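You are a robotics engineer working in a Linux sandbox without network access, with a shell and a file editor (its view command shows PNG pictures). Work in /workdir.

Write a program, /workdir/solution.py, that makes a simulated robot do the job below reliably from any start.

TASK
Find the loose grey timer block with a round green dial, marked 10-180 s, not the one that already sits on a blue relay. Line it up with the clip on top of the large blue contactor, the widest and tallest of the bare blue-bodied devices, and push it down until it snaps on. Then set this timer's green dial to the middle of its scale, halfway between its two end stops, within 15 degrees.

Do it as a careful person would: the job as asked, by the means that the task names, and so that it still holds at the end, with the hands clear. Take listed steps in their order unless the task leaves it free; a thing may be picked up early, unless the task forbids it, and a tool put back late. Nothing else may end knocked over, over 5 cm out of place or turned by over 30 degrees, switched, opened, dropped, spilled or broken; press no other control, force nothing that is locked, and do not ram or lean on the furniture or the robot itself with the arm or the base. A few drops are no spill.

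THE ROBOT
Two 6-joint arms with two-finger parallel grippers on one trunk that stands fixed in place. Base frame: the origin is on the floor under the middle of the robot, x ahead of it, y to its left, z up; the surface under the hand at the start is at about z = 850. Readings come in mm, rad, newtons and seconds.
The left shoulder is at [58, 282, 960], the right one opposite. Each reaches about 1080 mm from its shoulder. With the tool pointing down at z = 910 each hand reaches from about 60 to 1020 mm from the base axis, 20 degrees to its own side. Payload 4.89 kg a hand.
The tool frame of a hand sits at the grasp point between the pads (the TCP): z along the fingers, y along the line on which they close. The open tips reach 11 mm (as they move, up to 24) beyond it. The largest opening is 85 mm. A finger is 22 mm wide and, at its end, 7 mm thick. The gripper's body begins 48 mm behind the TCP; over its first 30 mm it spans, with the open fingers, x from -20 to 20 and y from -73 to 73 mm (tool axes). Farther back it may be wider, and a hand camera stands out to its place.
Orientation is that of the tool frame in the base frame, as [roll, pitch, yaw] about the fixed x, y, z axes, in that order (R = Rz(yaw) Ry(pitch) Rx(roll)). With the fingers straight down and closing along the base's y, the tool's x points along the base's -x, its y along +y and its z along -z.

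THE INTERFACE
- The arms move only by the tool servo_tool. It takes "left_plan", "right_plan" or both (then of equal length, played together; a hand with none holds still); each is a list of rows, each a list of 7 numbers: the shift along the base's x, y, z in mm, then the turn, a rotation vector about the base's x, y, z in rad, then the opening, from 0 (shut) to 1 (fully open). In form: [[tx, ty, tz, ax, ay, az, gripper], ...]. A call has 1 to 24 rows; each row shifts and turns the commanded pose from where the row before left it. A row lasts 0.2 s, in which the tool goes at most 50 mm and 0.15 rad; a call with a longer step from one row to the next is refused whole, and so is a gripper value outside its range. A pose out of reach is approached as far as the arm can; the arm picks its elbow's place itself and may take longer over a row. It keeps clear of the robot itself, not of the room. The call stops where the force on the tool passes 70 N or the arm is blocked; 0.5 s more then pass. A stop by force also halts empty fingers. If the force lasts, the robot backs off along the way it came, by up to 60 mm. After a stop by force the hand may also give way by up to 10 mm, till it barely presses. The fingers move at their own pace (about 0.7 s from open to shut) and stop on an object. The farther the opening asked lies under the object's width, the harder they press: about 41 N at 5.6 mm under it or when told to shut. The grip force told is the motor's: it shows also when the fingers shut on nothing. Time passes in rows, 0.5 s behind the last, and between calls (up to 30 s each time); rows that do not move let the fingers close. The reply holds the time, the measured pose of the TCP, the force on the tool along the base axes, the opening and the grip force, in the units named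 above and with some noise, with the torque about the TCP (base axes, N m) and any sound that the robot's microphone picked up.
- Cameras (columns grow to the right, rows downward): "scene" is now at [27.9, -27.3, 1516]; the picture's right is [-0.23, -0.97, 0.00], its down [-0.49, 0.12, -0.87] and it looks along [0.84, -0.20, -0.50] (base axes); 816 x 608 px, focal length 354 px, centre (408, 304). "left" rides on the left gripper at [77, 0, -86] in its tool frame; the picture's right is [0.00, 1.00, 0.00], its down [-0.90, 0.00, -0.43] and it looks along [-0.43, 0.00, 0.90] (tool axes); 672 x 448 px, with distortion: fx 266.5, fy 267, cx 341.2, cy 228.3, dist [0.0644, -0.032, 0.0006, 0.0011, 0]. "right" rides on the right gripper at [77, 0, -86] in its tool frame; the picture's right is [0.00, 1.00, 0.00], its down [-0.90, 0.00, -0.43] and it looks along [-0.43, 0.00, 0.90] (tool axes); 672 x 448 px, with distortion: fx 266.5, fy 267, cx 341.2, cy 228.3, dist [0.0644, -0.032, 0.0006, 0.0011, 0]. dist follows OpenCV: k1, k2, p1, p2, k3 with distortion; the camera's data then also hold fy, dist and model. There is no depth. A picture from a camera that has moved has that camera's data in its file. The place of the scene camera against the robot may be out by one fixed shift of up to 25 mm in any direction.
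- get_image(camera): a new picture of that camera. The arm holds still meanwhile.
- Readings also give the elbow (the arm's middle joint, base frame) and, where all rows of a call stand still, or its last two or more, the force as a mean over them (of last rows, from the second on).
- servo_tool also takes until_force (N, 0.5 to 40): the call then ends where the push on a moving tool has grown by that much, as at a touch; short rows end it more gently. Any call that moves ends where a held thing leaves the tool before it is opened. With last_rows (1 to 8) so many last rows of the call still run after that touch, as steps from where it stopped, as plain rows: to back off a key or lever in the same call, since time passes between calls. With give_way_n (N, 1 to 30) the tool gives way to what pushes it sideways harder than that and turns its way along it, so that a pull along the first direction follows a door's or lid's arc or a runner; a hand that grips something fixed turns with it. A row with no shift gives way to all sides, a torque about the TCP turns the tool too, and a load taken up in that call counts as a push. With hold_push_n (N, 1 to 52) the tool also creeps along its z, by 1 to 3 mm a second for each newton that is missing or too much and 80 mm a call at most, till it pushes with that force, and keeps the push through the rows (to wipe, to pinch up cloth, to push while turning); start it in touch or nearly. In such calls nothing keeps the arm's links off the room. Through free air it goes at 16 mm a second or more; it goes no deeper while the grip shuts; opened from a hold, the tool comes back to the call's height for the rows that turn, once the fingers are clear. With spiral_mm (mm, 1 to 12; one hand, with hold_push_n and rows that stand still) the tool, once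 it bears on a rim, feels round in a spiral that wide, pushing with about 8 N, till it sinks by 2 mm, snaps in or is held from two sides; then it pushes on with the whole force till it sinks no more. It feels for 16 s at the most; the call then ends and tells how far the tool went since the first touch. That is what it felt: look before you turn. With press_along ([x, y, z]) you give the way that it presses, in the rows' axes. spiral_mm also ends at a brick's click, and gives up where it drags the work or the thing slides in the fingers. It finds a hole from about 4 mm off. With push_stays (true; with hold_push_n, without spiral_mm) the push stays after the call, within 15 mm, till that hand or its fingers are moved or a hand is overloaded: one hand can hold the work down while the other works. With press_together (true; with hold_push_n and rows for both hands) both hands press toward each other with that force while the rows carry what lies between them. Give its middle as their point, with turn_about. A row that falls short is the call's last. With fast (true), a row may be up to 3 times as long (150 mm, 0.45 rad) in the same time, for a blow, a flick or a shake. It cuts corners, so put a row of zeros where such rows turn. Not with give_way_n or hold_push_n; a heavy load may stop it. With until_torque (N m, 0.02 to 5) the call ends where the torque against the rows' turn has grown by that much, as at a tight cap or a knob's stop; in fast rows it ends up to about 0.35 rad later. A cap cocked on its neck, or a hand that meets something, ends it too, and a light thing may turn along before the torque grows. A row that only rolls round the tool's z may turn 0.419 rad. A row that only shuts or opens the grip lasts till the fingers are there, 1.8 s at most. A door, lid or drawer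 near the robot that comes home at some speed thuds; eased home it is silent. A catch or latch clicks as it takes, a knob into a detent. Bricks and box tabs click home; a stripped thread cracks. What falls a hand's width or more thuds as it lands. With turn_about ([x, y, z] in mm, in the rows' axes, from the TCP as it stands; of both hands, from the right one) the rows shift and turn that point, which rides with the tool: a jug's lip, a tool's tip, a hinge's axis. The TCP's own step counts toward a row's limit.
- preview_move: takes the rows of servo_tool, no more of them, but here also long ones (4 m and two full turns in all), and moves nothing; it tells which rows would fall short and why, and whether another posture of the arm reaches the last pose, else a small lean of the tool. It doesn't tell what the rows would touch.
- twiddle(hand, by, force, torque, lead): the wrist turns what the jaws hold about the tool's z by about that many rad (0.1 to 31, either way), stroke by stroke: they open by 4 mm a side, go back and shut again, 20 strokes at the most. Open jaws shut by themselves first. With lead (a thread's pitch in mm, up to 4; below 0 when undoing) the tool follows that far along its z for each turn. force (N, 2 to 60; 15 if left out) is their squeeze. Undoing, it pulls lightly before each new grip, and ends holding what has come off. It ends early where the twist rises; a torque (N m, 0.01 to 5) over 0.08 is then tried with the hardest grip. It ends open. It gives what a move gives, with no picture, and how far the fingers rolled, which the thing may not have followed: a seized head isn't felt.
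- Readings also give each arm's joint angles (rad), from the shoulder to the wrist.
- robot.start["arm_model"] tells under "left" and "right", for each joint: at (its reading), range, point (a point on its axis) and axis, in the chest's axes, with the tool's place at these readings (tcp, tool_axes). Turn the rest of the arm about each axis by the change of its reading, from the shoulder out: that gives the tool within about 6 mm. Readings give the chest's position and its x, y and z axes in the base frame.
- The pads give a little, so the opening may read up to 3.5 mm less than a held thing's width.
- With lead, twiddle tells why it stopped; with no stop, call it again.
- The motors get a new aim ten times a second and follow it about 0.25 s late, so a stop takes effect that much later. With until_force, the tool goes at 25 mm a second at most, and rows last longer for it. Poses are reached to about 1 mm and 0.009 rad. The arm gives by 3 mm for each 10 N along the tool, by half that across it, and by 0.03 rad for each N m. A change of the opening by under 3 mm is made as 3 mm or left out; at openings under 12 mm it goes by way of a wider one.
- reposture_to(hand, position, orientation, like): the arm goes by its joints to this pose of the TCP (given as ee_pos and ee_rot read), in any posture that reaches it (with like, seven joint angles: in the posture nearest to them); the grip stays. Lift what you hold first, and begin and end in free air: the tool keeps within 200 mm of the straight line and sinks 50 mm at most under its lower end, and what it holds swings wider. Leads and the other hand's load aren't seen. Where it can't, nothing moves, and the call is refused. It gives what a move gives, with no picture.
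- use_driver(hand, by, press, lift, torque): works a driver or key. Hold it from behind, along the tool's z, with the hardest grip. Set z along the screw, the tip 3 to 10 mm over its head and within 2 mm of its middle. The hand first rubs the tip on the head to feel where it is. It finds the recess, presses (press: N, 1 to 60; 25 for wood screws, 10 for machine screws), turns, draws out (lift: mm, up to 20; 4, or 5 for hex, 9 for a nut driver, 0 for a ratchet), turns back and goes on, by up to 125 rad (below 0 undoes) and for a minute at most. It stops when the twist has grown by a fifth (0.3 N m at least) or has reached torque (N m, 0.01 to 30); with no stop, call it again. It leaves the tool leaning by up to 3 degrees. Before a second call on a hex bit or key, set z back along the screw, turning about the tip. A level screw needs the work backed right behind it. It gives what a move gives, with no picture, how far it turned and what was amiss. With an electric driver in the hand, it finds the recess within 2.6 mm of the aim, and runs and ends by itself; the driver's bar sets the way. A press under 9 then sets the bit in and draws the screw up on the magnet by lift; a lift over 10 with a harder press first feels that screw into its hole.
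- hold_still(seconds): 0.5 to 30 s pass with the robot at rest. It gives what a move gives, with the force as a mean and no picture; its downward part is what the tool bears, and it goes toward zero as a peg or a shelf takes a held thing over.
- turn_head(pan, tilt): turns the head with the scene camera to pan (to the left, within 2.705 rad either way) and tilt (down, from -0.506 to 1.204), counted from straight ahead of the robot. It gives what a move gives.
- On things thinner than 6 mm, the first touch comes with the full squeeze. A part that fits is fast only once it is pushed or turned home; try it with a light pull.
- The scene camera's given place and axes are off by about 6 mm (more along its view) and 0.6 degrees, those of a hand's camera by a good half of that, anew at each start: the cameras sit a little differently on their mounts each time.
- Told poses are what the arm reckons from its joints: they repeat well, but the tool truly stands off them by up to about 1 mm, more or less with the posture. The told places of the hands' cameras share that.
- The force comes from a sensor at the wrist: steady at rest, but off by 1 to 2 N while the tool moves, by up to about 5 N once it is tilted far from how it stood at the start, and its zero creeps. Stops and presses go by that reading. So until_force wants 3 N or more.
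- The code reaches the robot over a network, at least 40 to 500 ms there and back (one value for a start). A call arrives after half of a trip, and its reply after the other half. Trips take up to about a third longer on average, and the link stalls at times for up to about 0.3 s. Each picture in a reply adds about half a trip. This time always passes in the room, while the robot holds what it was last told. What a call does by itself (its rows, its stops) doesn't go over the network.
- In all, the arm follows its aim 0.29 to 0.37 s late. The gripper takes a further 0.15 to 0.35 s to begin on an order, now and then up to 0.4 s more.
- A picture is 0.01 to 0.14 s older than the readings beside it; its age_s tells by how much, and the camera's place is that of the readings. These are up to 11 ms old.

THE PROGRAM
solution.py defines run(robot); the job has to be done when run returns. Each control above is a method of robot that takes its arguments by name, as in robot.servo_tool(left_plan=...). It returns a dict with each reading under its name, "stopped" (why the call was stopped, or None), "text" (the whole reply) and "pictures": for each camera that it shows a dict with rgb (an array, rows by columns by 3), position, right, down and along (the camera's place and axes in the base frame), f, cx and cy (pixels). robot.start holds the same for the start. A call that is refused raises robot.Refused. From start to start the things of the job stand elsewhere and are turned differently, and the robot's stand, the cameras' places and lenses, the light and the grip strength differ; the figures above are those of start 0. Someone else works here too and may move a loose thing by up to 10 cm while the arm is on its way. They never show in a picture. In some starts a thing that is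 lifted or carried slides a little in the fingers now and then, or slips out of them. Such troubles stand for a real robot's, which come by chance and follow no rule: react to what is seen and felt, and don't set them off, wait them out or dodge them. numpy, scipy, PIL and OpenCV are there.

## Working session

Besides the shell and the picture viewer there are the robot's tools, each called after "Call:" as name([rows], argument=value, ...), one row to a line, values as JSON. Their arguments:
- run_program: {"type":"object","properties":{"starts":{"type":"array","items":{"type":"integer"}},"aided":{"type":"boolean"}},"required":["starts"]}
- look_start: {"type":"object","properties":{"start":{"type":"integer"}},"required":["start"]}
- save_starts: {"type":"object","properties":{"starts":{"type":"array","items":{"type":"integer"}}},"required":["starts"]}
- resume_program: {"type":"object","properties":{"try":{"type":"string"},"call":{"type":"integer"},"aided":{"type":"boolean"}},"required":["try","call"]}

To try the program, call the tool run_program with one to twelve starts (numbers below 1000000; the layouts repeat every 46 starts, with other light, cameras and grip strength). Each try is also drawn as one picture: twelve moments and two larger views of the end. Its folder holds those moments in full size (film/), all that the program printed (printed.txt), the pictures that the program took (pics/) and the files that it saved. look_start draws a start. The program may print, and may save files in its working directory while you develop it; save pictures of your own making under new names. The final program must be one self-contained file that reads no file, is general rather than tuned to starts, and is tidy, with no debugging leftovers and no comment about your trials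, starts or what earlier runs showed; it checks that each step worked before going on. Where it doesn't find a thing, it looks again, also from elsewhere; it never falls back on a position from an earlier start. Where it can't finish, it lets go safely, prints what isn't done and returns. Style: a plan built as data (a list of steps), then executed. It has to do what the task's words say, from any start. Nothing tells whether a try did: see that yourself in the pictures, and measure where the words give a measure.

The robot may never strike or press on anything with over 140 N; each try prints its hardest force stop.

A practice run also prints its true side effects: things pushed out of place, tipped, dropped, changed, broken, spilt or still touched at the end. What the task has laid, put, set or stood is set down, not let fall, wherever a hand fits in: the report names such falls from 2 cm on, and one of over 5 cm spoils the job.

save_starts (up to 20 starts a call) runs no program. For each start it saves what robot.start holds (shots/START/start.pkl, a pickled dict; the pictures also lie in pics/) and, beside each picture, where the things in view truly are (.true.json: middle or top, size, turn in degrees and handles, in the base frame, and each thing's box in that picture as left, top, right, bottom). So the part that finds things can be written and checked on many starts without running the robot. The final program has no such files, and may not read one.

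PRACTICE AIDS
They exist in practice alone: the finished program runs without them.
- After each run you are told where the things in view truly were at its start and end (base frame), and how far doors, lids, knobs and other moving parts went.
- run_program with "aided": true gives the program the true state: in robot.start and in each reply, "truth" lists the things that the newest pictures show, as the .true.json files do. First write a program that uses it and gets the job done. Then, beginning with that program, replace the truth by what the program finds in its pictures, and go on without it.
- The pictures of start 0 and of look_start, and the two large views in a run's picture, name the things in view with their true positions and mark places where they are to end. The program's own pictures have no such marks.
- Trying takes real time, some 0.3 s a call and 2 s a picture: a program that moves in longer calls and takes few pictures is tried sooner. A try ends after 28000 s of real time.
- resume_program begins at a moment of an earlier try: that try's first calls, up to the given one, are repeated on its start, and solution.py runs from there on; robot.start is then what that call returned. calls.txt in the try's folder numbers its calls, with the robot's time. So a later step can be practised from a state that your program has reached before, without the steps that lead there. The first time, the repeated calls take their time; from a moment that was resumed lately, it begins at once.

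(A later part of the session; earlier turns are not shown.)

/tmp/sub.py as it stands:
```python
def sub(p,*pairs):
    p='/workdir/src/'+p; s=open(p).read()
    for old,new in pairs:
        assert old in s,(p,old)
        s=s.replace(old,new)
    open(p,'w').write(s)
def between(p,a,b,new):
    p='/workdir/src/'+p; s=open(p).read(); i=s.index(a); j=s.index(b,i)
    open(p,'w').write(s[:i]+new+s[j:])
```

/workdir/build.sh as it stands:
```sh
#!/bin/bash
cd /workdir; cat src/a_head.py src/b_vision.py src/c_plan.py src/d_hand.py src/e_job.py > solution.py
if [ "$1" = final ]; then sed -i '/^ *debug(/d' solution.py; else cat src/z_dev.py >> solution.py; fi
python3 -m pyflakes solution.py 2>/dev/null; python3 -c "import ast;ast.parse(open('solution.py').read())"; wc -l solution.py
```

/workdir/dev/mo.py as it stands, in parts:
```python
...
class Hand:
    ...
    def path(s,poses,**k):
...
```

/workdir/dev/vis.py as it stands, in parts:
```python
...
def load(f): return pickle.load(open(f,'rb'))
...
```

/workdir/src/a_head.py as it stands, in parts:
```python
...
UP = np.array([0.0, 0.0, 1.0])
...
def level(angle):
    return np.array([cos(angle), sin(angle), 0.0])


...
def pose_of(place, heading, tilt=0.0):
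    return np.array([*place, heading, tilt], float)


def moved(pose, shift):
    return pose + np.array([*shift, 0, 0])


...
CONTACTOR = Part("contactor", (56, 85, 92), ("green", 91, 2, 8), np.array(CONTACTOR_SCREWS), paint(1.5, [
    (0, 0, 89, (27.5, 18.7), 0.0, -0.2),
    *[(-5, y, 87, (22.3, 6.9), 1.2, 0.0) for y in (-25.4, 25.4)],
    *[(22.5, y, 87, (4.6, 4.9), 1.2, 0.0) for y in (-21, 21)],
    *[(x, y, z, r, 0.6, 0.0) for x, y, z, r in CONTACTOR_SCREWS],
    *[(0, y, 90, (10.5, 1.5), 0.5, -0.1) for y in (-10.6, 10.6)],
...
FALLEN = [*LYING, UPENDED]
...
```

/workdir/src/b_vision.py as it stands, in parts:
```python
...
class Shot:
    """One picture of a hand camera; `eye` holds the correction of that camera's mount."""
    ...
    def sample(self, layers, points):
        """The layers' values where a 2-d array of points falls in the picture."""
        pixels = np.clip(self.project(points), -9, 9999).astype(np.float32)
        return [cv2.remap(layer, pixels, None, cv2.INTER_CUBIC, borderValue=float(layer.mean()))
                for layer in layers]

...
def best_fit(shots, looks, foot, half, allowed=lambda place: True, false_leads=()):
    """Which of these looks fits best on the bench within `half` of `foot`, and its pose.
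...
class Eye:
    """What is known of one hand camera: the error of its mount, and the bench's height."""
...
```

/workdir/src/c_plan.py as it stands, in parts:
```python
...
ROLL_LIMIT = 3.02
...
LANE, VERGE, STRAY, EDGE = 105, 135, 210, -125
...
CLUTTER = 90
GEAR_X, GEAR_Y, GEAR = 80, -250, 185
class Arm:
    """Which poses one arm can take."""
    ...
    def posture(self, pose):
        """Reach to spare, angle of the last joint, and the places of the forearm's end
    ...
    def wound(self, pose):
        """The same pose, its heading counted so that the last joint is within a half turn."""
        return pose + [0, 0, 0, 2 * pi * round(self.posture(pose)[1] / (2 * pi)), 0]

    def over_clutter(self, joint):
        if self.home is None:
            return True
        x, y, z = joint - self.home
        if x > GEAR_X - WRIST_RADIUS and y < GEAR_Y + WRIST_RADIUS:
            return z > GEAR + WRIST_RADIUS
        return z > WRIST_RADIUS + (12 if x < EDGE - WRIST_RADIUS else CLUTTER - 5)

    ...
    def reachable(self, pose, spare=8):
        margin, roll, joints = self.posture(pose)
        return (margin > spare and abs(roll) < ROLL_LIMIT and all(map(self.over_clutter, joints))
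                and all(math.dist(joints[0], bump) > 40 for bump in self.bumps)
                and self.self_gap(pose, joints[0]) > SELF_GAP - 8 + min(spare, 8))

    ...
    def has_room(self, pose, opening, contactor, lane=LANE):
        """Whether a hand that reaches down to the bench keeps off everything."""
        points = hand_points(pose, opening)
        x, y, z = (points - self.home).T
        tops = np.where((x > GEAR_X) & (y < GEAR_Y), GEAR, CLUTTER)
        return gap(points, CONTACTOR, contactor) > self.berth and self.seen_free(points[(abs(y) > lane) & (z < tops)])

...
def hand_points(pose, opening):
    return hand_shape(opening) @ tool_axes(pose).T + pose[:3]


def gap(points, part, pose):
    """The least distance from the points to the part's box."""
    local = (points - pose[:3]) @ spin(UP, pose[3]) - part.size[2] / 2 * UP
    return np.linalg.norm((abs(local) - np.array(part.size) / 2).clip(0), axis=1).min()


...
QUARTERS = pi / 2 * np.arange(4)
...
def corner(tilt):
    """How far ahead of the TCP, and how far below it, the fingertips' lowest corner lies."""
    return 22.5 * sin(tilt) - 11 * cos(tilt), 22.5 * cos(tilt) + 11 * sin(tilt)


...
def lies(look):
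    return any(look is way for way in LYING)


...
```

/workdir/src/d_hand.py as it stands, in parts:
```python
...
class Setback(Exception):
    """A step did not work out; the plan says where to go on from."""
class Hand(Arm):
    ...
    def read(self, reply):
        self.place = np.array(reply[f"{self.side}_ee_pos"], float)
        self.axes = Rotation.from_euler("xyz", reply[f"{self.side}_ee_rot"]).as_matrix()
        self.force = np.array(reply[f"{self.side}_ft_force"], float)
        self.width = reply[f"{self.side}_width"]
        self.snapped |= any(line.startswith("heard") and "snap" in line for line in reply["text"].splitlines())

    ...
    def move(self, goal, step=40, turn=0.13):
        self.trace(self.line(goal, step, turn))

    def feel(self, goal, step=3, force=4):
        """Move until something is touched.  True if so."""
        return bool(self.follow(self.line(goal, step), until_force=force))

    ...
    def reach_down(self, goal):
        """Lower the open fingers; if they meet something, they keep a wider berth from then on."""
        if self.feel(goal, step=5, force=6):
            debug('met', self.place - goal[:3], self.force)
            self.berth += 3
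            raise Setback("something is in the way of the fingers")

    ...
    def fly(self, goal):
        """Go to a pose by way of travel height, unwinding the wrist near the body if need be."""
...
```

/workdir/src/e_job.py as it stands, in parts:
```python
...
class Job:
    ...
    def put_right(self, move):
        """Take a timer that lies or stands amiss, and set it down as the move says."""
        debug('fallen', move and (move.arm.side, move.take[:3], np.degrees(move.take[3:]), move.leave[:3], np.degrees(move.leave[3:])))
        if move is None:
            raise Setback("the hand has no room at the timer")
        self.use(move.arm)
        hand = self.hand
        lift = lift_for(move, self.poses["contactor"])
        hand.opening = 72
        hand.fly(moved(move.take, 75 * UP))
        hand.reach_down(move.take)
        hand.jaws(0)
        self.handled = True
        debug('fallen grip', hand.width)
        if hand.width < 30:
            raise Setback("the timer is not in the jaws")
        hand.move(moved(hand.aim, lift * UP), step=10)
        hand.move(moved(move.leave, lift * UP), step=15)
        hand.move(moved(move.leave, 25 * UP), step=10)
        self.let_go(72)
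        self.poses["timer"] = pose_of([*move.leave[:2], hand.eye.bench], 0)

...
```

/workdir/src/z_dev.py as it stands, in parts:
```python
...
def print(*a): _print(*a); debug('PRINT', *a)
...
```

```bash
cd /workdir && cat src/c_plan.py; cat dev/mk.py
```

```text
# ------------------------------------------------------------ reach and room

SHOULDER_X, SHOULDER_Y, SHOULDER_Z = 60, 420, 960
UPPER_ARM, FOREARM, SIDESTEP, WRIST, HAND = 425, 392, 134, 100, 242     # link lengths
WRIST_RADIUS = 60
SELF_GAP = 88       # nearer to the forearm's axis than this, the open hand may make the wrist flip over
ROLL_LIMIT = 3.02
CAMERA = np.array([77.0, 0.0, -86.0])
SEAT = 90           # height of the clipped-on timer's underside over the bench
HOVER = 28          # the carried timer passes this far over the seat
NUDGE = 46, radians(25)     # the contactor is shifted and turned by no more than this

# The bench, counted from the place where the timer is first seen: a free lane runs along
# x; devices and bins stand on both sides of it, and tall test gear at the back right.
LANE, VERGE, STRAY, EDGE = 105, 135, 210, -125
FREE_SPOTS = list(product((0, -45), (0, -30, 30)))
CLUTTER = 90
GEAR_X, GEAR_Y, GEAR = 80, -250, 185


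class Arm:
    """Which poses one arm can take."""

    def __init__(self, side):
        self.side, self.sign = side, 1 if side == "right" else -1
        self.shoulder = np.array([SHOULDER_X, -self.sign * SHOULDER_Y, SHOULDER_Z])
        self.home = None            # where the timer was first seen
        self.bumps = []             # places where the wrist has been blocked
        self.berth = 4              # the fingers pass the contactor by this much
        self.glimpse = None         # where a stray timer was last seen, and close pictures of that place

    def posture(self, pose):
        """Reach to spare, angle of the last joint, and the places of the forearm's end
        and of the wrist's two corners."""
        s = self.sign
        (xx, yx, zx), (xy, yy, zy), (xz, _, zz) = tool_axes(pose)
        wrist = pose[:3] - HAND * np.array([zx, zy, zz])
        wx, wy, _ = wrist - self.shoulder
        plane = math.atan2(wy, wx) - s * math.asin(min(1, SIDESTEP / math.hypot(wx, wy)))
        c, n = cos(plane), sin(plane)
        link = np.array([-zz * c, -zz * n, zx * c + zy * n]) / math.hypot(zz, zx * c + zy * n)
        roll = math.atan2(link @ (yx, yy, 0), -link @ (xx, xy, xz))
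        plain = plane + pi - pose[3]
        bend = wrist - WRIST * link
        end = bend + (s * SIDESTEP * n, -s * SIDESTEP * c, 0)
        return UPPER_ARM + FOREARM - math.dist(end, self.shoulder), plain + wrap(roll - plain), (end, bend, wrist)

    def wound(self, pose):
        """The same pose, its heading counted so that the last joint is within a half turn."""
        return pose + [0, 0, 0, 2 * pi * round(self.posture(pose)[1] / (2 * pi)), 0]

    def over_clutter(self, joint):
        if self.home is None:
            return True
        x, y, z = joint - self.home
        if x > GEAR_X - WRIST_RADIUS and y < GEAR_Y + WRIST_RADIUS:
            return z > GEAR + WRIST_RADIUS
        return z > WRIST_RADIUS + (12 if x < EDGE - WRIST_RADIUS else CLUTTER - 5)

    def self_gap(self, pose, end):
        """The least distance from the open hand to the axis of the forearm that ends at `end`."""
        span = math.dist(end, self.shoulder)
        back = (self.shoulder - end) / span
        rise = UP - back[2] * back
        along = min(1, (FOREARM ** 2 + span ** 2 - UPPER_ARM ** 2) / (2 * FOREARM * span))
        axis = along * back + math.sqrt((1 - along ** 2) / (rise @ rise)) * rise
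        points = hand_points(pose, 85) - end
        return np.linalg.norm(points - np.outer((points @ axis).clip(0), axis), axis=1).min()

    def reachable(self, pose, spare=8):
        margin, roll, joints = self.posture(pose)
        return (margin > spare and abs(roll) < ROLL_LIMIT and all(map(self.over_clutter, joints))
                and all(math.dist(joints[0], bump) > 40 for bump in self.bumps)
                and self.self_gap(pose, joints[0]) > SELF_GAP - 8 + min(spare, 8))

    def direct(self, start, goal):
        """Whether the hand can go straight from one pose to the other."""
        return all(self.reachable(start + t * (goal - start), 4) for t in np.linspace(0, 1, 20)[1:])

    def has_room(self, pose, opening, contactor, lane=LANE):
        """Whether a hand that reaches down to the bench keeps off everything."""
        points = hand_points(pose, opening)
        x, y, z = (points - self.home).T
        tops = np.where((x > GEAR_X) & (y < GEAR_Y), GEAR, CLUTTER)
        return gap(points, CONTACTOR, contactor) > self.berth and self.seen_free(points[(abs(y) > lane) & (z < tops)])

    def seen_free(self, points):
        """Whether each point is right by the stray timer, or a picture shows bare bench behind it."""
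        if self.glimpse is not None:
            place, shots = self.glimpse
            points = points[np.hypot(*(points - place)[:, :2].T) > 32]
            for shot in shots:
                if len(points):
                    points = points[shot.sample([shot.bare], points[None])[0][0] < 0.9]
        return not len(points)


@lru_cache
def hand_shape(opening):
    """Points on the skin of fingers, gripper and camera, in the tool's frame."""
    pad, knuckle = opening / 2, 52 + opening / 4
    slabs = [(22, 11, pad, pad + 8), (2, 11, pad, pad + 11), (-20, 14, pad, pad + 18), (-34, 17, pad, pad + 27),
             (-48, 20, 0, knuckle), (-63, 20, 40, knuckle), (-78, 20, 0, knuckle), (-78, 38, 0, 30), (-130, 42, 0, 35)]
    points = [(sx * x, sy * y, z) for z, x, *span in slabs for y in np.linspace(*span, 3)
              for sx, sy in product((-1, 0, 1), (-1, 1))]
    return np.array(points + [CAMERA + corner for corner in product((-24, 24), repeat=3)])


def hand_points(pose, opening):
    return hand_shape(opening) @ tool_axes(pose).T + pose[:3]


def gap(points, part, pose):
    """The least distance from the points to the part's box."""
    local = (points - pose[:3]) @ spin(UP, pose[3]) - part.size[2] / 2 * UP
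    return np.linalg.norm((abs(local) - np.array(part.size) / 2).clip(0), axis=1).min()


# --------------------------------------------------------------------- plans

# A move takes the timer onto the "seat", or gives the "timer" or the "contactor" a turn on the bench.
Move = namedtuple("Move", "cost kind arm take leave")
QUARTERS = pi / 2 * np.arange(4)


def on_ends(pose, heading):
    """Whether jaws at this heading close along the part's y, its longer way."""
    return abs(cos(heading - pose[3])) > 0.7


def width_across(timer, heading):
    return 50 if on_ends(timer, heading) else 43


def corner(tilt):
    """How far ahead of the TCP, and how far below it, the fingertips' lowest corner lies."""
    return 22.5 * sin(tilt) - 11 * cos(tilt), 22.5 * cos(tilt) + 11 * sin(tilt)


def grasp_pose(timer, heading, tilt):
    """The hand's pose on the timer.  On the ribbed ends it stays above the release catch."""
    tips, short = (27.5, 6) if on_ends(timer, heading) else (8, 6)
    return pose_of(timer[:3] + (tips + corner(tilt)[1]) * UP - short * sin(tilt) * level(heading), heading, tilt)


def look_pose(seated):
    """Where the camera sees the contactor's top past the held timer."""
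    ahead = CAMERA[0] * cos(seated[4]) + CAMERA[2] * sin(seated[4])
    return moved(seated, HOVER * UP - (62 + 0.75 * max(0, 25 - ahead)) * level(seated[3]))


def can_seat(arm, seated, spare=8):
    return all(arm.reachable(pose, spare) for pose in (seated, moved(seated, HOVER * UP), look_pose(seated)))


def can_take(arm, grasp, timer, contactor):
    return (arm.reachable(grasp) and arm.reachable(moved(grasp, (SEAT + HOVER) * UP))
            and arm.has_room(grasp, width_across(timer, grasp[3]) + 12, contactor))


def placings(arms, contactor, spare=8):
    """Hand poses that seat the timer, each with what speaks against it."""
    found = []
    for arm, quarter, tilt in product(arms, QUARTERS, np.radians([15, 25, 35, 45, 50, 55, 58])):
        seated = arm.wound(grasp_pose(moved(contactor, SEAT * UP), contactor[3] + quarter, tilt))
        if can_seat(arm, seated, spare):
            margin, roll, _ = arm.posture(seated)
            cost = (2 * on_ends(contactor, seated[3]) + 0.2 * (arm.side == "left") + (tilt - 0.5) ** 2
                    + max(0, 30 - margin) / 40 + 4 * max(0, abs(roll) - 2.95))
            found.append((arm, quarter, seated, cost))
    return found


def carries(timer, contactor, ways):
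    """The moves that take the timer, as it stands, straight onto the contactor."""
    for (arm, quarter, seated, cost), half in product(ways, (0, pi)):
        take = arm.wound(grasp_pose(timer, timer[3] + quarter + half, seated[4]))
        swing = abs(take[3] - seated[3])
        if (swing < radians(120) and can_take(arm, take, timer, contactor)
                and arm.direct(moved(take, (SEAT + HOVER) * UP), look_pose(seated))):
            spare = min(arm.posture(take)[0], 40)
            yield Move(cost + 0.2 * swing + (40 - spare) / 200, "seat", arm, take, seated)


def timer_turns(arms, timer, contactor, step):
    """For each turn of the timer on the bench, counted in steps up to a half turn,
    the cheapest series of grasps that gets there: (its cost, its first move)."""
    count = round(pi / step)
    moves = []
    for arm, tilt, quarter in product(arms, np.radians([15, 25, 35, 45]), QUARTERS[:2]):
        circle = []
        for k in range(2 * count):
            standing = timer + [0, 0, 0, k * step, 0]
            pose = arm.wound(grasp_pose(standing, standing[3] + quarter, tilt))
            circle.append((can_take(arm, pose, standing, contactor), k % count, pose))
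        circle.sort(key=lambda entry: entry[2][3])
        cost = 1 + 0.2 * (quarter == 0) + 0.5 * (arm.side == "left") + 0.2 * tilt
        for free, arc in groupby(circle, key=lambda entry: entry[0]):
            for (_, start, take), (_, end, leave) in permutations(arc if free else [], 2):
                swing = abs(leave[3] - take[3])
                moves.append((start, end, Move(cost + 0.05 * swing, "timer", arm, take, leave)))
    routes = {0: (0, None)}
    for _, (start, end, move) in product(range(3), moves):
        if start in routes and routes[start][0] + move.cost < routes.get(end, (np.inf,))[0]:
            routes[end] = (routes[start][0] + move.cost, routes[start][1] or move)
    return routes


def timer_move(arms, timer, contactor):
    """The first move of the cheapest series that seats the timer, with the whole cost."""
    step = radians(5)
    ways = placings(arms, contactor)
    routes = timer_turns(arms, timer, contactor, step) if ways else {}
    best = None
    for k, (cost, first) in sorted(routes.items(), key=lambda route: route[1][0]):
        if best and cost >= best.cost:
            break
        for carry in carries(timer + [0, 0, 0, k * step, 0], contactor, ways):
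            if not best or cost + carry.cost < best.cost:
                best = (first or carry)._replace(cost=cost + carry.cost)
    return best


def top_grasps(arms, contactor):
    """The ways to hold the contactor by its top with the fingertips, the best first."""
    grasps = []
    for arm, quarter, askew, tilt, short in product(arms, QUARTERS, np.radians(range(-25, 26, 5)),
                                                    np.radians([35, 45, 52, 58, 65]), (5, 12, 19, 26)):
        ahead, below = corner(tilt)
        square = contactor[3] + quarter
        half_length, half_width = (27, 32) if on_ends(contactor, square) else (32, 27)
        if short + half_width * math.tan(abs(askew)) > half_length:
            continue
        place = contactor[:3] + (79 + below) * UP - short * level(square) - ahead * level(square + askew)
        take = arm.wound(pose_of(place, square + askew, tilt))
        if arm.reachable(take, 4) and arm.reachable(moved(take, 25 * UP), 4):
            cost = (3 * abs(askew) + 0.3 * on_ends(contactor, square) + 0.2 * (arm.side == "left")
                    + 0.3 * tilt + short / 50)
            grasps.append(Move(cost, "contactor", arm, take, None))
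    return sorted(grasps, key=lambda move: move.cost)


def nudges(arms, timer, contactor, nudged):
    """Small slides of the contactor after which the timer can be seated, the least first."""
    grasps = top_grasps(arms, contactor)
    corners = placed(np.array(list(product((-1, 0, 1), (-1, 0, 1), [1]))) * TIMER.size / 2, timer)
    aside = abs(contactor[1] - arms[0].home[1])
    pulls = [(0, 0), *product((25, 36, 45), pi + np.array([0, -0.5, 0.5, -1, 1]))]
    for turn, (pull, way) in sorted(product(np.radians([0, -10, 10, -17, 17, -24, 24]), pulls),
                                    key=lambda nudge: abs(nudge[0]) + nudge[1][0] / 60):
        change = pose_of(pull * level(way), turn)
        goal, total = contactor + change, nudged + change
        in_lane = not pull or abs(goal[1] - arms[0].home[1]) < max(LANE - 45, aside - 10)
        if (np.hypot(*total[:2]) > NUDGE[0] or abs(total[3]) > NUDGE[1] or not in_lane
                or gap(corners, CONTACTOR, goal) < 8 or not placings(arms, goal, 12)):
            continue
        for grasp in grasps:
            leave = shifted(grasp.take, contactor, goal)
            if grasp.arm.direct(grasp.take, leave):
                then = timer_move(arms, timer, goal)
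                if then:
                    yield grasp._replace(cost=grasp.cost + then.cost + 2 * abs(turn) + pull / 30, leave=leave)
                break


def next_move(arms, timer, contactor, nudged):
    """What to do next.  The contactor is touched only if the timer cannot be seated on it
    as it stands; `nudged` is how far it has been shifted and turned already."""
    return timer_move(arms, timer, contactor) or min(
        islice(nudges(arms, timer, contactor, nudged), 6), key=lambda move: move.cost, default=None)


def lies(look):
    return any(look is way for way in LYING)


def fallen_grasps(arms, look, fallen, contactor, quarters, along):
    """The ways to take a fallen timer, `along` so far toward its dial, the best first."""
    grasps = []
    for arm, quarter, tilt in product(arms, quarters, np.radians(range(-25, 50, 10))):
        place = fallen[:3] + (4 + corner(abs(tilt))[1]) * UP + lies(look) * along * level(fallen[3])
        take = arm.wound(pose_of(place, fallen[3] + quarter, tilt))
        if arm.reachable(take) and arm.has_room(take, 72, contactor, VERGE):
            cost = (0.3 * (arm.side == "left") + 0.2 * abs(tilt) + lies(look) * abs(sin(quarter))
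                    + (not arm.has_room(take, 72, contactor)))
            grasps.append(Move(cost, "timer", arm, take, None))
    return sorted(grasps, key=lambda move: move.cost)


def lift_for(move, contactor):
    """The least height at which a fallen timer can be carried through this move, or None."""
    _, _, arm, take, leave = move
    apart = [gap(pose[None, :3], CONTACTOR, contactor) for pose in (take, leave)]
    if apart[1] > 45 and arm.reachable(leave) and arm.has_room(leave, 72, contactor):
        for lift in (25, 50, 75, 110):
            if all(arm.reachable(pose, 4) and arm.has_room(pose, 60, contactor, VERGE)
                   and gap(pose[None, :3], CONTACTOR, contactor) > min(45, apart[0] - 1)
                   for pose in np.linspace(moved(take, lift * UP), moved(leave, lift * UP), 16)):
                return lift
    return None


def tipping(arms, look, fallen, contactor):
    """The move that tips a fallen timer back by a quarter turn; a lying one is taken with its dial ahead."""
    moves = []
    for grasp in fallen_grasps(arms, look, fallen, contactor, [0] if lies(look) else QUARTERS, 27):
        for (x, y), heading, lean in product(FREE_SPOTS, np.radians(range(-180, 180, 15)), np.radians([50, 58, 66])):
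            tip = lean - grasp.take[4]
            if tip > radians(60):
                cost = grasp.cost + abs(radians(78) - tip) + 0.3 * abs(heading) + 0.5 * lean + math.hypot(x, y) / 300
                moves.append(grasp._replace(cost=cost, leave=pose_of(grasp.arm.home + [x, y, 42], heading, lean)))
    moves = (move._replace(leave=move.arm.wound(move.leave)) for move in sorted(moves, key=lambda move: move.cost))
    return next((move for move in moves if lift_for(move, contactor)), None)


def layings(arms, look, fallen, contactor):
    """The moves that put a fallen timer where it can be tipped or, if it stands, taken to the contactor."""
    grasps = fallen_grasps(arms, look, fallen, contactor, QUARTERS, 14)
    for yaw, (x, y) in product(np.radians([-25, -60, 25, 60, -100, 100, 180]), FREE_SPOTS):
        goal = pose_of([*(arms[0].home + [x, y, 0] - 14 * level(yaw))[:2], fallen[2]], yaw)
        moves = (grasp._replace(leave=grasp.arm.wound(shifted(grasp.take, fallen, goal))) for grasp in grasps)
        move = next((move for move in moves if lift_for(move, contactor)), None)
        if move and (timer_move(arms, goal, contactor) if look is TIMER else
                     all(tipping(arms, look, goal + [dx, 0, 0, 0, 0], contactor) for dx in (-6, 6))):
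            yield move


def view_pose(target, heading, tilt, distance, off_axis):
    """The pose whose camera has `target` at this distance, `off_axis` from the tool's z."""
    pose = pose_of([0, 0, 0], heading, tilt)
    ray = np.array([-sin(off_axis), 0, cos(off_axis)])
    return moved(pose, target - tool_axes(pose) @ (CAMERA + distance * ray))


def best_view(arm, target, roll, tilt, distance, slant, standing):
    """The free and reachable view of `target` that comes nearest to the wished one.
    `slant` is the line of sight's angle from the plumb; `standing` lists (part, pose)."""
    views = []
    for heading, lean, off_axis, farther in product(np.radians(range(-180, 180, 10)), np.radians(range(15, 60, 10)),
                                                    np.radians([5, 15, 25, 35]), (0, 25, 50)):
        pose = arm.wound(view_pose(target, heading, lean, distance + farther, off_axis))
        if arm.reachable(pose, 12):
            views.append((abs(arm.posture(pose)[1] - roll) + abs(lean - tilt)
                          + 3 * abs(lean - off_axis - slant) + farther / 80, pose))
    for _, pose in sorted(views, key=lambda view: view[0]):
        points = hand_points(pose, 85)
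        if points[:, 2].min() > BENCH + CLUTTER - 15 and all(gap(points, *thing) > 15 for thing in standing):
            return pose
    return None


def dial_pose(dial, heading, tilt):
    """The hand's pose with the fingertips' corners beside the dial, just over the timer's top."""
    ahead, below = corner(tilt)
    return pose_of(dial + (below + 2.7) * UP - ahead * level(heading), heading, tilt)


def dial_stroke(arm, dial, turn, near):
    """Tilt and the two headings of a stroke that gives as much of `turn` as the arm can,
    beginning if possible near the heading `near`."""
    strokes = []
    for tilt in np.radians([15, 25, 35, 45, 55, 62]):
        circle = sorted((arm.wound(dial_pose(dial, heading, tilt)) for heading in np.radians(range(0, 360, 2))),
                        key=lambda pose: pose[3] * np.sign(turn))
        for free, arc in groupby(circle, key=lambda pose: arm.reachable(pose, 12)
                                 and arm.reachable(moved(pose, 20 * UP), 12)):
            headings = np.array([pose[3] for pose in arc])
            for start in headings if free else []:
                swing = min(abs(turn), abs(headings[-1] - start))
                cost = -3 * swing + tilt + 0.2 * abs(start - near)
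                strokes.append((cost, tilt, start, start + math.copysign(swing, turn)))
    return min(strokes)[1:] if strokes else None


# dev: build a resume version with given state
import sys,subprocess
subprocess.run(['/workdir/build.sh'])
home,handled=sys.argv[1],sys.argv[2]
open('/workdir/solution.py','a').write(f'''
def _i2(self, robot):
    _i(self, robot); self.handled = {handled}
    for a in self.hands: a.home = np.array([{home}, BENCH])
Job.__init__ = _i2
''')
```

```bash
cd /workdir && python3 dev/mk.py "830,-20" True && sed -n 90,104p runs/025_start22/calls.txt | cut -c1-160
```

```text
1491 solution.py
90 157.1 s servo_tool
91 159.4 s servo_tool
92 162.4 s servo_tool
93 163.8 s servo_tool
94 165.7 s servo_tool
95 166.7 s servo_tool
96 167.8 s servo_tool
97 171.6 s servo_tool
98 174.6 s servo_tool
99 174.8 s get_image
100 176.3 s servo_tool
101 176.4 s get_image
102 187.8 s servo_tool
103 188.0 s get_image
104 189.5 s servo_tool
```

Call:
resume_program(try="025_start22", call=96, aided=true)

```text
start 22: the program ran to its end; ended at 373 s after 128 calls; force stops 0; side effects: air timer tipped; picture: runs/026_start22/film.png
truly, at the start (base frame, mm): large contactor middle [963.0, -7.0, 896.0], turned -31.0 degrees; 10-180 s delay dial middle [830.0, -20.0, 903.0], turned to -90.0 degrees (shut -135.0, open 135.0); level timer mode dial middle [749.0, 239.0, 915.0], turned to -0.0 degrees (shut -135.0, open 135.0); level timer range dial middle [762.0, 239.0, 915.0], turned to -0.0 degrees (shut -135.0, open 135.0); level timer time dial middle [775.0, 240.0, 917.0], turned to -0.0 degrees (shut -135.0, open 135.0); time relay middle [774.0, 169.0, 890.0], turned -90.0 degrees; time relay middle [773.0, 192.0, 890.0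], turned -90.0 degrees; phase monitor middle [773.0, 213.0, 890.0], turned -90.0 degrees; push-button contact block middle [748.0, 121.0, 863.0], turned -87.0 degrees; level timer middle [765.0, 236.0, 882.0], turned -88.0 degrees; current dial middle [819.0, 150.0, 926.0], turned to 0.0 degrees (shut -135.0, open 135.0); starter start button middle [820.0, 120.0, 926.0], slid to 0.0 (shut 0.0, open 4.0); starter stop button middle [819.0, 136.0, 922.0], slid to 4.0 (shut 0.0, open 4.0); float switch lead middle [794.0, 265.0, 899.0]; float switch middle [760.0, 293.0, 871.0], turned -112.0 degrees; float middle [755.0, 296.0, 865.0], slid to 5.0 (shut 0.0, open 8.0)
truly, at the end (base frame, mm): large contactor middle [963.0, -7.0, 896.0], turned -31.0 degrees; 10-180 s delay dial middle [913.0, -164.0, 888.0], turned to -90.0 degrees (shut -135.0, open 135.0); contact carrier middle [964.0, -6.0, 938.0], slid to -0.0 (shut 0.0, open 4.0); terminal screwdriver middle [815.0, -165.0, 865.0], turned -3.0 degrees; pneumatic timer middle [930.0, -184.0, 877.0], turned -140.0 degrees; timer release catch middle [928.0, -182.0, 855.0], turned to -0.0 degrees (shut 0.0, open 16.0); starter start button middle [820.0, 120.0, 926.0], slid to 0.0 (shut 0.0, open 4.0); starter stop button middle [819.0, 136.0, 922.0], slid to 4.0 (shut 0.0, open 4.0); current dial middle [819.0, 150.0, 926.0], turned to 0.0 degrees (shut -135.0, open 135.0); motor starter middle [819.0, 134.0, 887.0], turned -89.0 degrees; green box middle [810.0, -300.0, 888.0], turned -90.0 degrees; push-button contact block middle [748.0, 121.0, 863.0], turned -87.0 degrees; power relay middle [1025.0, 82.0, 863.0], turned -92.0 degrees; time relay middle [774.0, 169.0, 890.0], turned -90.0 degrees; latching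 relay middle [1013.0, 134.0, 861.0], turned -87.0 degrees; time relay middle [773.0, 192.0, 890.0], turned -90.0 degrees
truly, parts that move: 10-180 s delay dial turns from -135 (shut) to 135 (open) degrees: -90 at the start, -90 to -90 on the way, -90 at the end; level timer mode dial turns from -135 (shut) to 135 (open) degrees: -0 at the start, -0 to -0 on the way, -0 at the end; level timer range dial turns from -135 (shut) to 135 (open) degrees: -0 at the start, -0 to -0 on the way, -0 at the end; level timer time dial turns from -135 (shut) to 135 (open) degrees: -0 at the start, -0 to -0 on the way, -0 at the end; current dial turns from -135 (shut) to 135 (open) degrees: 0 at the start, 0 to 0 on the way, 0 at the end; starter start button slides from 0 (shut) to 4 (open) mm: 0 at the start, 0 to 0 on the way, 0 at the end; starter stop button slides from 0 (shut) to 4 (open) mm: 4 at the start, 4 to 4 on the way, 4 at the end; float slides from 0 (shut) to 8 (open) mm: 5 at the start, 5 to 5 on the way, 5 at the end
Could not stand the timer up if it has fallen: the hand has no room at the timer.
Could not stand the timer up if it has fallen: the hand has no room at the timer.
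Could not stand the timer up if it has fallen: the hand has no room at the timer.
Could not stand the timer up if it has fallen: the hand has no room at the timer.
Could not stand the timer up if it has fallen: the hand has no room at the timer.
Could not stand the timer up if it has fallen: the hand has no room at the timer.
Could not stand the timer up if it has fallen: the hand has no room at the timer.
Could not stand the timer up if it has fallen: the hand has no room at the timer.
Could not stand the timer up if it has fallen: the hand has no room at the timer.
Not done: stand the timer up if it has fallen; measure both from close by; bring them within one arm's reach; pick up the timer; snap it onto the contactor; set the dial to mid-scale; take the hands away.
```

```bash
cd /workdir && head -40 runs/026_start22/log.txt | cut -c1-220; ls runs/026_start22 | head -30; cat /tmp/v.py
```

```text
[176s c4]   truth pneum [930, -184, 877] y-140 t67 large [963, -7, 896] y-31 t0  dial -90 catch -0
[178s c6]   truth large [963, -7, 896] y-31 t0  dial -90
[178s c6] done find the timer and the contactor
[186s c9]   truth pneum [930, -184, 877] y-140 t67 large [963, -7, 896] y-31 t0  dial -90 catch -0
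[191s c13]  see timer NONE
[191s c13]  see timer NONE
[191s c13] fallen None
[191s c13] PRINT Could not stand the timer up if it has fallen: the hand has no room at the timer.
[199s c20]   truth large [963, -7, 896] y-31 t0  dial -90
[199s c20] done find the timer and the contactor
[207s c23]   truth pneum [930, -184, 877] y-140 t67 large [963, -7, 896] y-31 t0  dial -90 catch -0
[213s c27]  see timer NONE
[213s c27]  see timer NONE
[213s c27] fallen None
[213s c27] PRINT Could not stand the timer up if it has fallen: the hand has no room at the timer.
[222s c34]   truth large [963, -7, 896] y-31 t0  dial -90
[222s c34] done find the timer and the contactor
[229s c37]   truth pneum [930, -184, 877] y-140 t67 large [963, -7, 896] y-31 t0  dial -90 catch -0
[235s c41]  see timer NONE
[235s c41]  see timer NONE
[235s c41] fallen None
[235s c41] PRINT Could not stand the timer up if it has fallen: the hand has no room at the timer.
[244s c48]   truth large [963, -7, 896] y-31 t0  dial -90
[244s c48] done find the timer and the contactor
[251s c51]   truth pneum [930, -184, 877] y-140 t67 large [963, -7, 896] y-31 t0  dial -90 catch -0
[257s c55]  see timer NONE
[257s c55]  see timer NONE
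[257s c55] fallen None
[257s c55] PRINT Could not stand the timer up if it has fallen: the hand has no room at the timer.
[266s c62]   truth large [963, -7, 896] y-31 t0  dial -90
[266s c62] done find the timer and the contactor
[273s c65]   truth pneum [930, -184, 877] y-140 t67 large [963, -7, 896] y-31 t0  dial -90 catch -0
[279s c69]  see timer NONE
[279s c69]  see timer NONE
[279s c69] fallen None
[279s c69] PRINT Could not stand the timer up if it has fallen: the hand has no room at the timer.
[288s c76]   truth large [963, -7, 896] y-31 t0  dial -90
[288s c76] done find the timer and the contactor
[296s c79]   truth pneum [930, -184, 877] y-140 t67 large [963, -7, 896] y-31 t0  dial -90 catch -0
[301s c83]  see timer NONE
calls.txt
film
film.png
log.txt
p004.pkl
p006.pkl
p009.pkl
p013.pkl
p018.pkl
p020.pkl
p023.pkl
p027.pkl
p032.pkl
p034.pkl
p037.pkl
p041.pkl
p046.pkl
p048.pkl
p051.pkl
p055.pkl
p060.pkl
p062.pkl
p065.pkl
p069.pkl
p074.pkl
p076.pkl
p079.pkl
p083.pkl
p088.pkl
p090.pkl
import sys; sys.path.insert(0,'/workdir/dev')
from vis import *
d=sys.argv[1]; names=sys.argv[3:]
ims=[load(f'{d}/{n}.pkl')['pic']['rgb'][...,::-1].copy() for n in names]
cv2.imwrite('/tmp/o.png',grid(ims,int(sys.argv[2])))
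```

```bash
cd /workdir && python3 /tmp/v.py runs/026_start22 2 p004 p006 p009 p013
```

```text
(no output)
```

View /tmp/o.png

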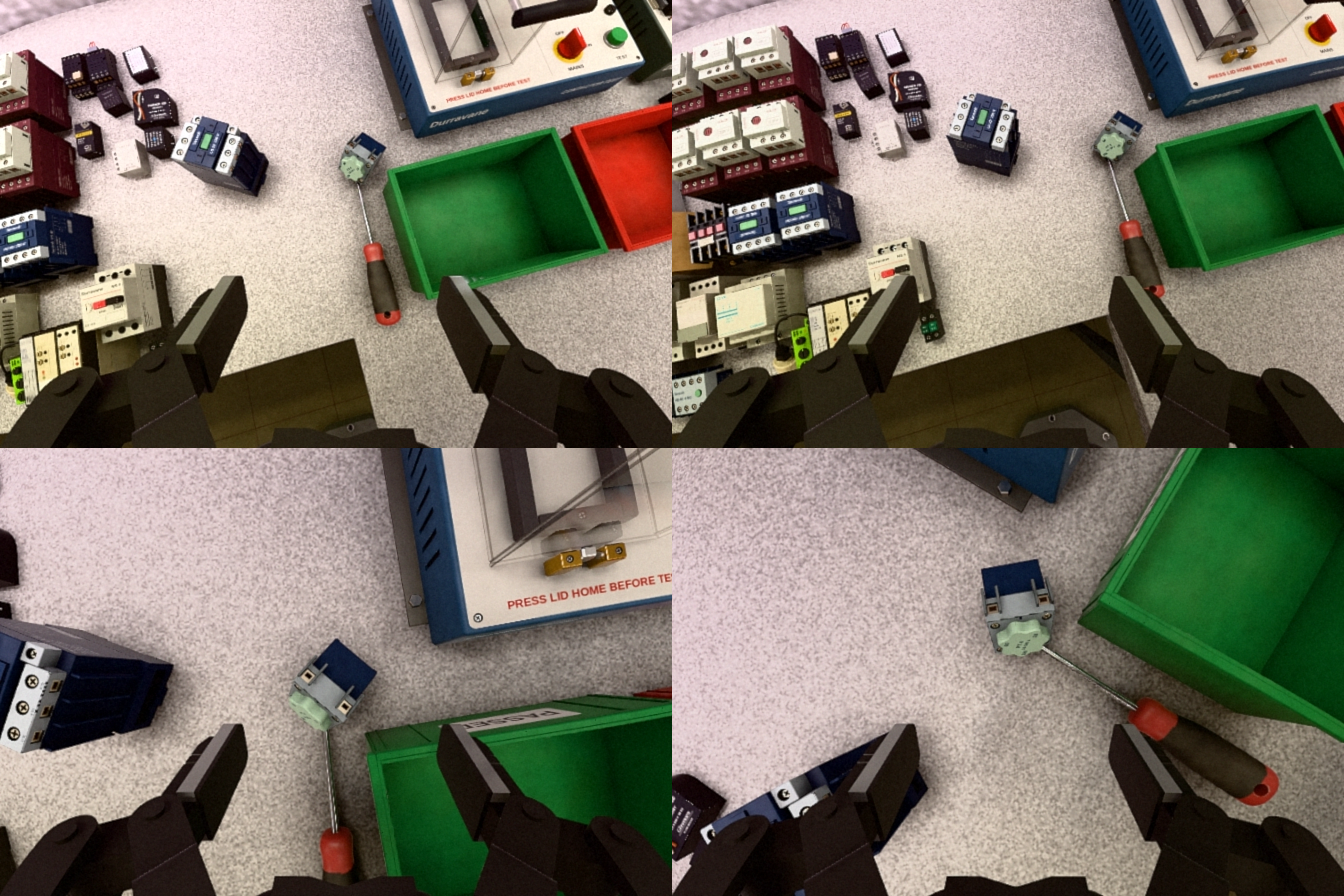

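```bash
cd /workdir && cat dev/vis.py | head -40; cat > dev/st1.py <<'E'
import sys; sys.path.insert(0,'/workdir/dev')
import pickle, numpy as np, math
src=''.join(open(f'/workdir/src/{n}.py').read() for n in ('a_head','b_vision','c_plan'))
def debug(*a): pass
exec(src)
d='/workdir/runs/026_start22'
eye=Eye()
shots=[Shot(pickle.load(open(f'{d}/{n}.pkl','rb'))['pic'],eye) for n in ('p009','p013')]
foot=np.array([930,-184,850.])
look,pose=best_fit(shots,FALLEN,foot,70)
print(lies(look),pose[:3],np.degrees(pose[3]))
pose[2]=850
arms=[Arm('right'),Arm('left')]
for a in arms:
    a.home=np.array([830,-20,850.]); a.glimpse=pose[:3]+12*level(pose[3]),shots
con=pose_of([963,-7,850],radians(-31))
for arm in arms:
  for q in QUARTERS:
    for tilt in np.radians(range(-25,50,10)):
        place = pose[:3] + (4 + corner(abs(tilt))[1]) * UP + 14 * level(pose[3])
        take = arm.wound(pose_of(place, pose[3] + q, tilt))
        m,r,j=arm.posture(take)
        if m>8 and abs(r)<ROLL_LIMIT:
            pts=hand_points(take,72); x,y,z=(pts-arm.home).T
            tops = np.where((x > GEAR_X) & (y < GEAR_Y), GEAR, CLUTTER)
            p=pts[(abs(y)>VERGE)&(z<tops)]
            p=p[np.hypot(*(p-arm.glimpse[0])[:,:2].T)>32]; n0=len(p)
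            for s in shots:
                if len(p): p=p[s.sample([s.bare],p[None])[0][0]<0.9]
            print(arm.side,round(np.degrees(q)),round(np.degrees(tilt)),'reach',arm.reachable(take),'clut',[arm.over_clutter(k) for k in j],n0,len(p),np.round(p[:2]).tolist())
import cv2
cv2.imwrite('/tmp/o.png',np.hstack([np.uint8(np.exp(s.log)-20).clip(0,255)[...,::-1]//2+np.uint8(s.bare*110)[...,None] for s in shots]))
E
python3 dev/st1.py
```

```text
import numpy as np, cv2, pickle
def cam(pic):
    R=np.array([pic['right'],pic['down'],pic['along']],float)
    K=np.array([[pic['f'],0,pic['cx']],[0,pic.get('fy',pic['f']),pic['cy']],[0,0,1]])
    return R,np.array(pic['position'],float),K,np.array(pic.get('dist',np.zeros(5)),float)
def proj(pic,P):
    R,c,K,d=cam(pic); q=(np.asarray(P,float).reshape(-1,3)-c)@R.T
    x=q[:,0]/q[:,2]; y=q[:,1]/q[:,2]; r2=x*x+y*y
    k=1+d[0]*r2+d[1]*r2*r2+d[4]*r2**3
    xd=x*k+2*d[2]*x*y+d[3]*(r2+2*x*x); yd=y*k+d[2]*(r2+2*y*y)+2*d[3]*x*y
    return np.stack([K[0,0]*xd+K[0,2],K[1,1]*yd+K[1,2]],-1)
def crop(pic,P,h=80,s=4):
    u,v=proj(pic,P)[0].astype(int)
    im=cv2.copyMakeBorder(pic['rgb'],h*3,h*3,h*3,h*3,cv2.BORDER_CONSTANT)[v+2*h:v+4*h,u+2*h:u+4*h,::-1]
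    return cv2.resize(im,None,fx=s,fy=s,interpolation=cv2.INTER_CUBIC)
def ortho(pic,c,yaw,half,res):
    n=int(2*half/res); g=(np.arange(n)-(n-1)/2)*res
    X,Y=np.meshgrid(g,-g); ca,sa=np.cos(yaw),np.sin(yaw)
    P=np.stack([c[0]+ca*X-sa*Y,c[1]+sa*X+ca*Y,np.full_like(X,c[2])],-1)
    uv=proj(pic,P).reshape(n,n,2).astype(np.float32)
    return cv2.remap(pic['rgb'],uv[...,0],uv[...,1],cv2.INTER_CUBIC)
def grid(ims,n):
    ims=list(ims)
    while len(ims)%n: ims.append(np.zeros_like(ims[0]))
    return np.vstack([np.hstack(ims[i:i+n]) for i in range(0,len(ims),n)])
def load(f): return pickle.load(open(f,'rb'))
def tri(pics,uvs):
    from scipy.optimize import least_squares
    f=least_squares(lambda P:np.concatenate([proj(p,P)[0]-uv for p,uv in zip(pics,uvs)]),[900,-200,900]); return f.x,abs(f.fun).max()
True [ 938.  -194.5  850. ] 131.14591559026167
right 0 -25 reach True clut [np.True_, np.True_, np.True_] 67 31 [[908.0, -215.0, 859.0], [901.0, -207.0, 854.0]]
right 0 -15 reach True clut [np.True_, np.True_, np.True_] 68 25 [[905.0, -212.0, 857.0], [898.0, -204.0, 854.0]]
right 0 -5 reach True clut [np.True_, np.True_, np.True_] 66 24 [[910.0, -217.0, 856.0], [903.0, -209.0, 855.0]]
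right 90 -25 reach True clut [np.True_, np.True_, np.True_] 87 28 [[905.0, -157.0, 854.0], [889.0, -171.0, 891.0]]
right 90 -15 reach True clut [np.True_, np.True_, np.True_] 70 20 [[949.0, -214.0, 854.0], [901.0, -160.0, 854.0]]
right 90 -5 reach True clut [np.True_, np.True_, np.True_] 67 11 [[907.0, -156.0, 855.0], [898.0, -163.0, 854.0]]
right 180 5 reach True clut [np.True_, np.True_, np.True_] 66 25 [[896.0, -201.0, 854.0], [903.0, -209.0, 855.0]]
right 180 15 reach True clut [np.True_, np.True_, np.True_] 68 25 [[898.0, -204.0, 854.0], [905.0, -212.0, 857.0]]
right 180 25 reach True clut [np.True_, np.True_, np.True_] 67 31 [[901.0, -207.0, 854.0], [908.0, -215.0, 859.0]]
right 180 35 reach True clut [np.True_, np.True_, np.True_] 66 32 [[904.0, -210.0, 854.0], [910.0, -217.0, 861.0]]
right 180 45 reach True clut [np.True_, np.True_, np.True_] 73 37 [[907.0, -214.0, 854.0], [897.0, -203.0, 868.0]]
right 270 5 reach True clut [np.True_, np.True_, np.True_] 63 8 [[898.0, -163.0, 854.0], [907.0, -156.0, 855.0]]
right 270 15 reach True clut [np.True_, np.True_, np.True_] 66 16 [[901.0, -160.0, 854.0], [949.0, -214.0, 854.0]]
right 270 25 reach True clut [np.True_, np.True_, np.True_] 81 22 [[905.0, -157.0, 854.0], [889.0, -171.0, 891.0]]
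right 270 35 reach True clut [np.True_, np.True_, np.True_] 87 31 [[899.0, -162.0, 871.0], [888.0, -172.0, 887.0]]
right 270 45 reach False clut [np.False_, np.False_, np.True_] 112 56 [[900.0, -161.0, 868.0], [887.0, -173.0, 882.0]]
```

View /tmp/o.png

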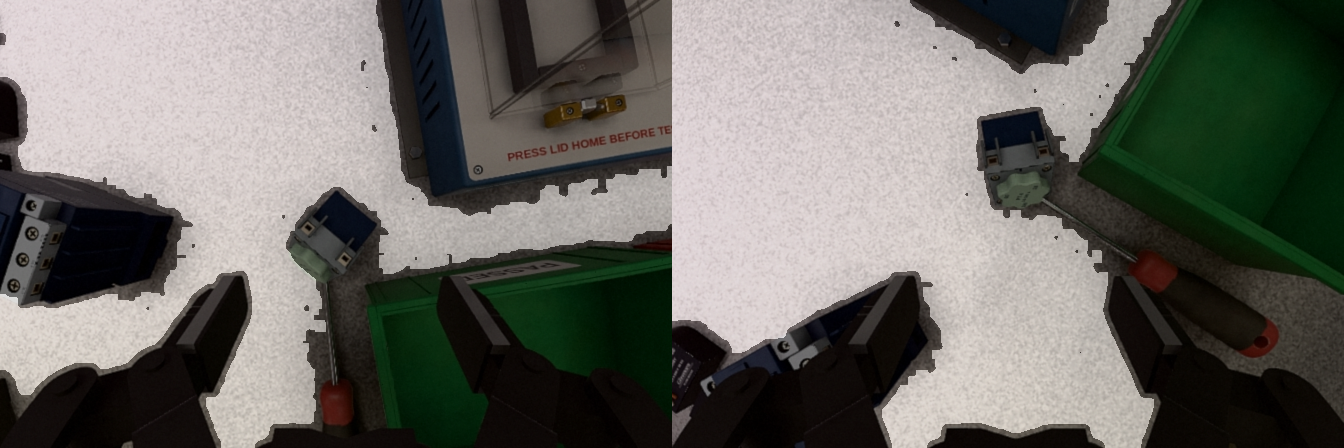

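```bash
cd /workdir && cp -r src src_v4 && cat /tmp/sub.py && python3 - <<'E'
import sys; sys.path.insert(0,'/tmp')
from sub import *
between('src/c_plan.py','    def has_room(self','@lru_cache','''    def has_room(self, pose, opening, contactor, lane=LANE, risk=0):
        """Whether a hand that reaches down to the bench keeps off everything, but for `risk` unsure points."""
        return (gap(hand_points(pose, opening), CONTACTOR, contactor) > self.berth
                and self.unsure(pose, opening, lane) <= risk)

    def unsure(self, pose, opening, lane=LANE):
        """How many points of the hand are low beside the lane, where no picture shows bare bench behind them."""
        points = hand_points(pose, opening)
        x, y, z = (points - self.home).T
        points = points[(abs(y) > lane) & (z < np.where((x > GEAR_X) & (y < GEAR_Y), GEAR, CLUTTER))]
        if self.glimpse is not None:
            place, shots = self.glimpse
            points = points[np.hypot(*(points - place)[:, :2].T) > 32]
            for shot in shots:
                if len(points):
                    points = points[shot.sample([shot.bare], points[None])[0][0] < 0.9]
        return len(points)


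''')
sub('src/c_plan.py',('''        if arm.reachable(take) and arm.has_room(take, 72, contactor, VERGE):
            cost = (0.3 * (arm.side == "left") + 0.2 * abs(tilt) + lies(look) * abs(sin(quarter))
                    + (not arm.has_room(take, 72, contactor)))
''','''        if arm.reachable(take) and arm.has_room(take, 72, contactor, VERGE, risk):
            cost = (0.3 * (arm.side == "left") + 0.2 * abs(tilt) + lies(look) * abs(sin(quarter))
                    + (arm.unsure(take, 72) > 0) + arm.unsure(take, 72, VERGE) / 4)
'''),
('def fallen_grasps(arms, look, fallen, contactor, quarters, along):','def fallen_grasps(arms, look, fallen, contactor, quarters, along, risk=0):'),
('grasps = fallen_grasps(arms, look, fallen, contactor, QUARTERS, 14)','grasps = fallen_grasps(arms, look, fallen, contactor, QUARTERS, 14, risk=30)'))
sub('src/e_job.py',('''        hand.fly(moved(move.take, 75 * UP))
        hand.reach_down(move.take)
''','''        hand.fly(moved(move.take, 100 * UP))
        if hand.feel(move.take, step=5, force=6):
            hand.bumps.append(hand.posture(move.take)[2][0])
            raise Setback("something is in the way of the hand")
'''))
E
grep -n "^@lru_cache" -B4 -A2 src/c_plan.py; python3 dev/mk.py "830,-20" True
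```

```text
def sub(p,*pairs):
    p='/workdir/src/'+p; s=open(p).read()
    for old,new in pairs:
        assert old in s,(p,old)
        s=s.replace(old,new)
    open(p,'w').write(s)
def between(p,a,b,new):
    p='/workdir/src/'+p; s=open(p).read(); i=s.index(a); j=s.index(b,i)
    open(p,'w').write(s[:i]+new+s[j:])
94-                    points = points[shot.sample([shot.bare], points[None])[0][0] < 0.9]
95-        return not len(points)
96-
97-
98:@lru_cache
99-def hand_shape(opening):
100-    """Points on the skin of fingers, gripper and camera, in the tool's frame."""
1491 solution.pyTraceback (most recent call last):
  File "<stdin>", line 3, in <module>
  File "/tmp/sub.py", line 8, in between
    p='/workdir/src/'+p; s=open(p).read(); i=s.index(a); j=s.index(b,i)
                           ~~~~^^^
FileNotFoundError: [Errno 2] No such file or directory: '/workdir/src/src/c_plan.py'
```

```bash
cd /workdir && python3 - <<'E'
import sys; sys.path.insert(0,'/tmp')
from sub import *
between('c_plan.py','    def has_room(self','@lru_cache','''    def has_room(self, pose, opening, contactor, lane=LANE, risk=0):
        """Whether a hand that reaches down to the bench keeps off everything, but for `risk` unsure points."""
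        return (gap(hand_points(pose, opening), CONTACTOR, contactor) > self.berth
                and self.unsure(pose, opening, lane) <= risk)

    def unsure(self, pose, opening, lane=LANE):
        """How many points of the hand are low beside the lane, where no picture shows bare bench behind them."""
        points = hand_points(pose, opening)
        x, y, z = (points - self.home).T
        points = points[(abs(y) > lane) & (z < np.where((x > GEAR_X) & (y < GEAR_Y), GEAR, CLUTTER))]
        if self.glimpse is not None:
            place, shots = self.glimpse
            points = points[np.hypot(*(points - place)[:, :2].T) > 32]
            for shot in shots:
                if len(points):
                    points = points[shot.sample([shot.bare], points[None])[0][0] < 0.9]
        return len(points)


''')
sub('c_plan.py',('''        if arm.reachable(take) and arm.has_room(take, 72, contactor, VERGE):
            cost = (0.3 * (arm.side == "left") + 0.2 * abs(tilt) + lies(look) * abs(sin(quarter))
                    + (not arm.has_room(take, 72, contactor)))
''','''        if arm.reachable(take) and arm.has_room(take, 72, contactor, VERGE, risk):
            cost = (0.3 * (arm.side == "left") + 0.2 * abs(tilt) + lies(look) * abs(sin(quarter))
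                    + (arm.unsure(take, 72) > 0) + arm.unsure(take, 72, VERGE) / 4)
'''),
('def fallen_grasps(arms, look, fallen, contactor, quarters, along):','def fallen_grasps(arms, look, fallen, contactor, quarters, along, risk=0):'),
('grasps = fallen_grasps(arms, look, fallen, contactor, QUARTERS, 14)','grasps = fallen_grasps(arms, look, fallen, contactor, QUARTERS, 14, risk=30)'))
sub('e_job.py',('''        hand.fly(moved(move.take, 75 * UP))
        hand.reach_down(move.take)
''','''        hand.fly(moved(move.take, 100 * UP))
        if hand.feel(move.take, step=5, force=6):
            hand.bumps.append(hand.posture(move.take)[2][0])
            raise Setback("something is in the way of the hand")
'''))
E
python3 dev/mk.py "830,-20" True
```

```text
1494 solution.py
```

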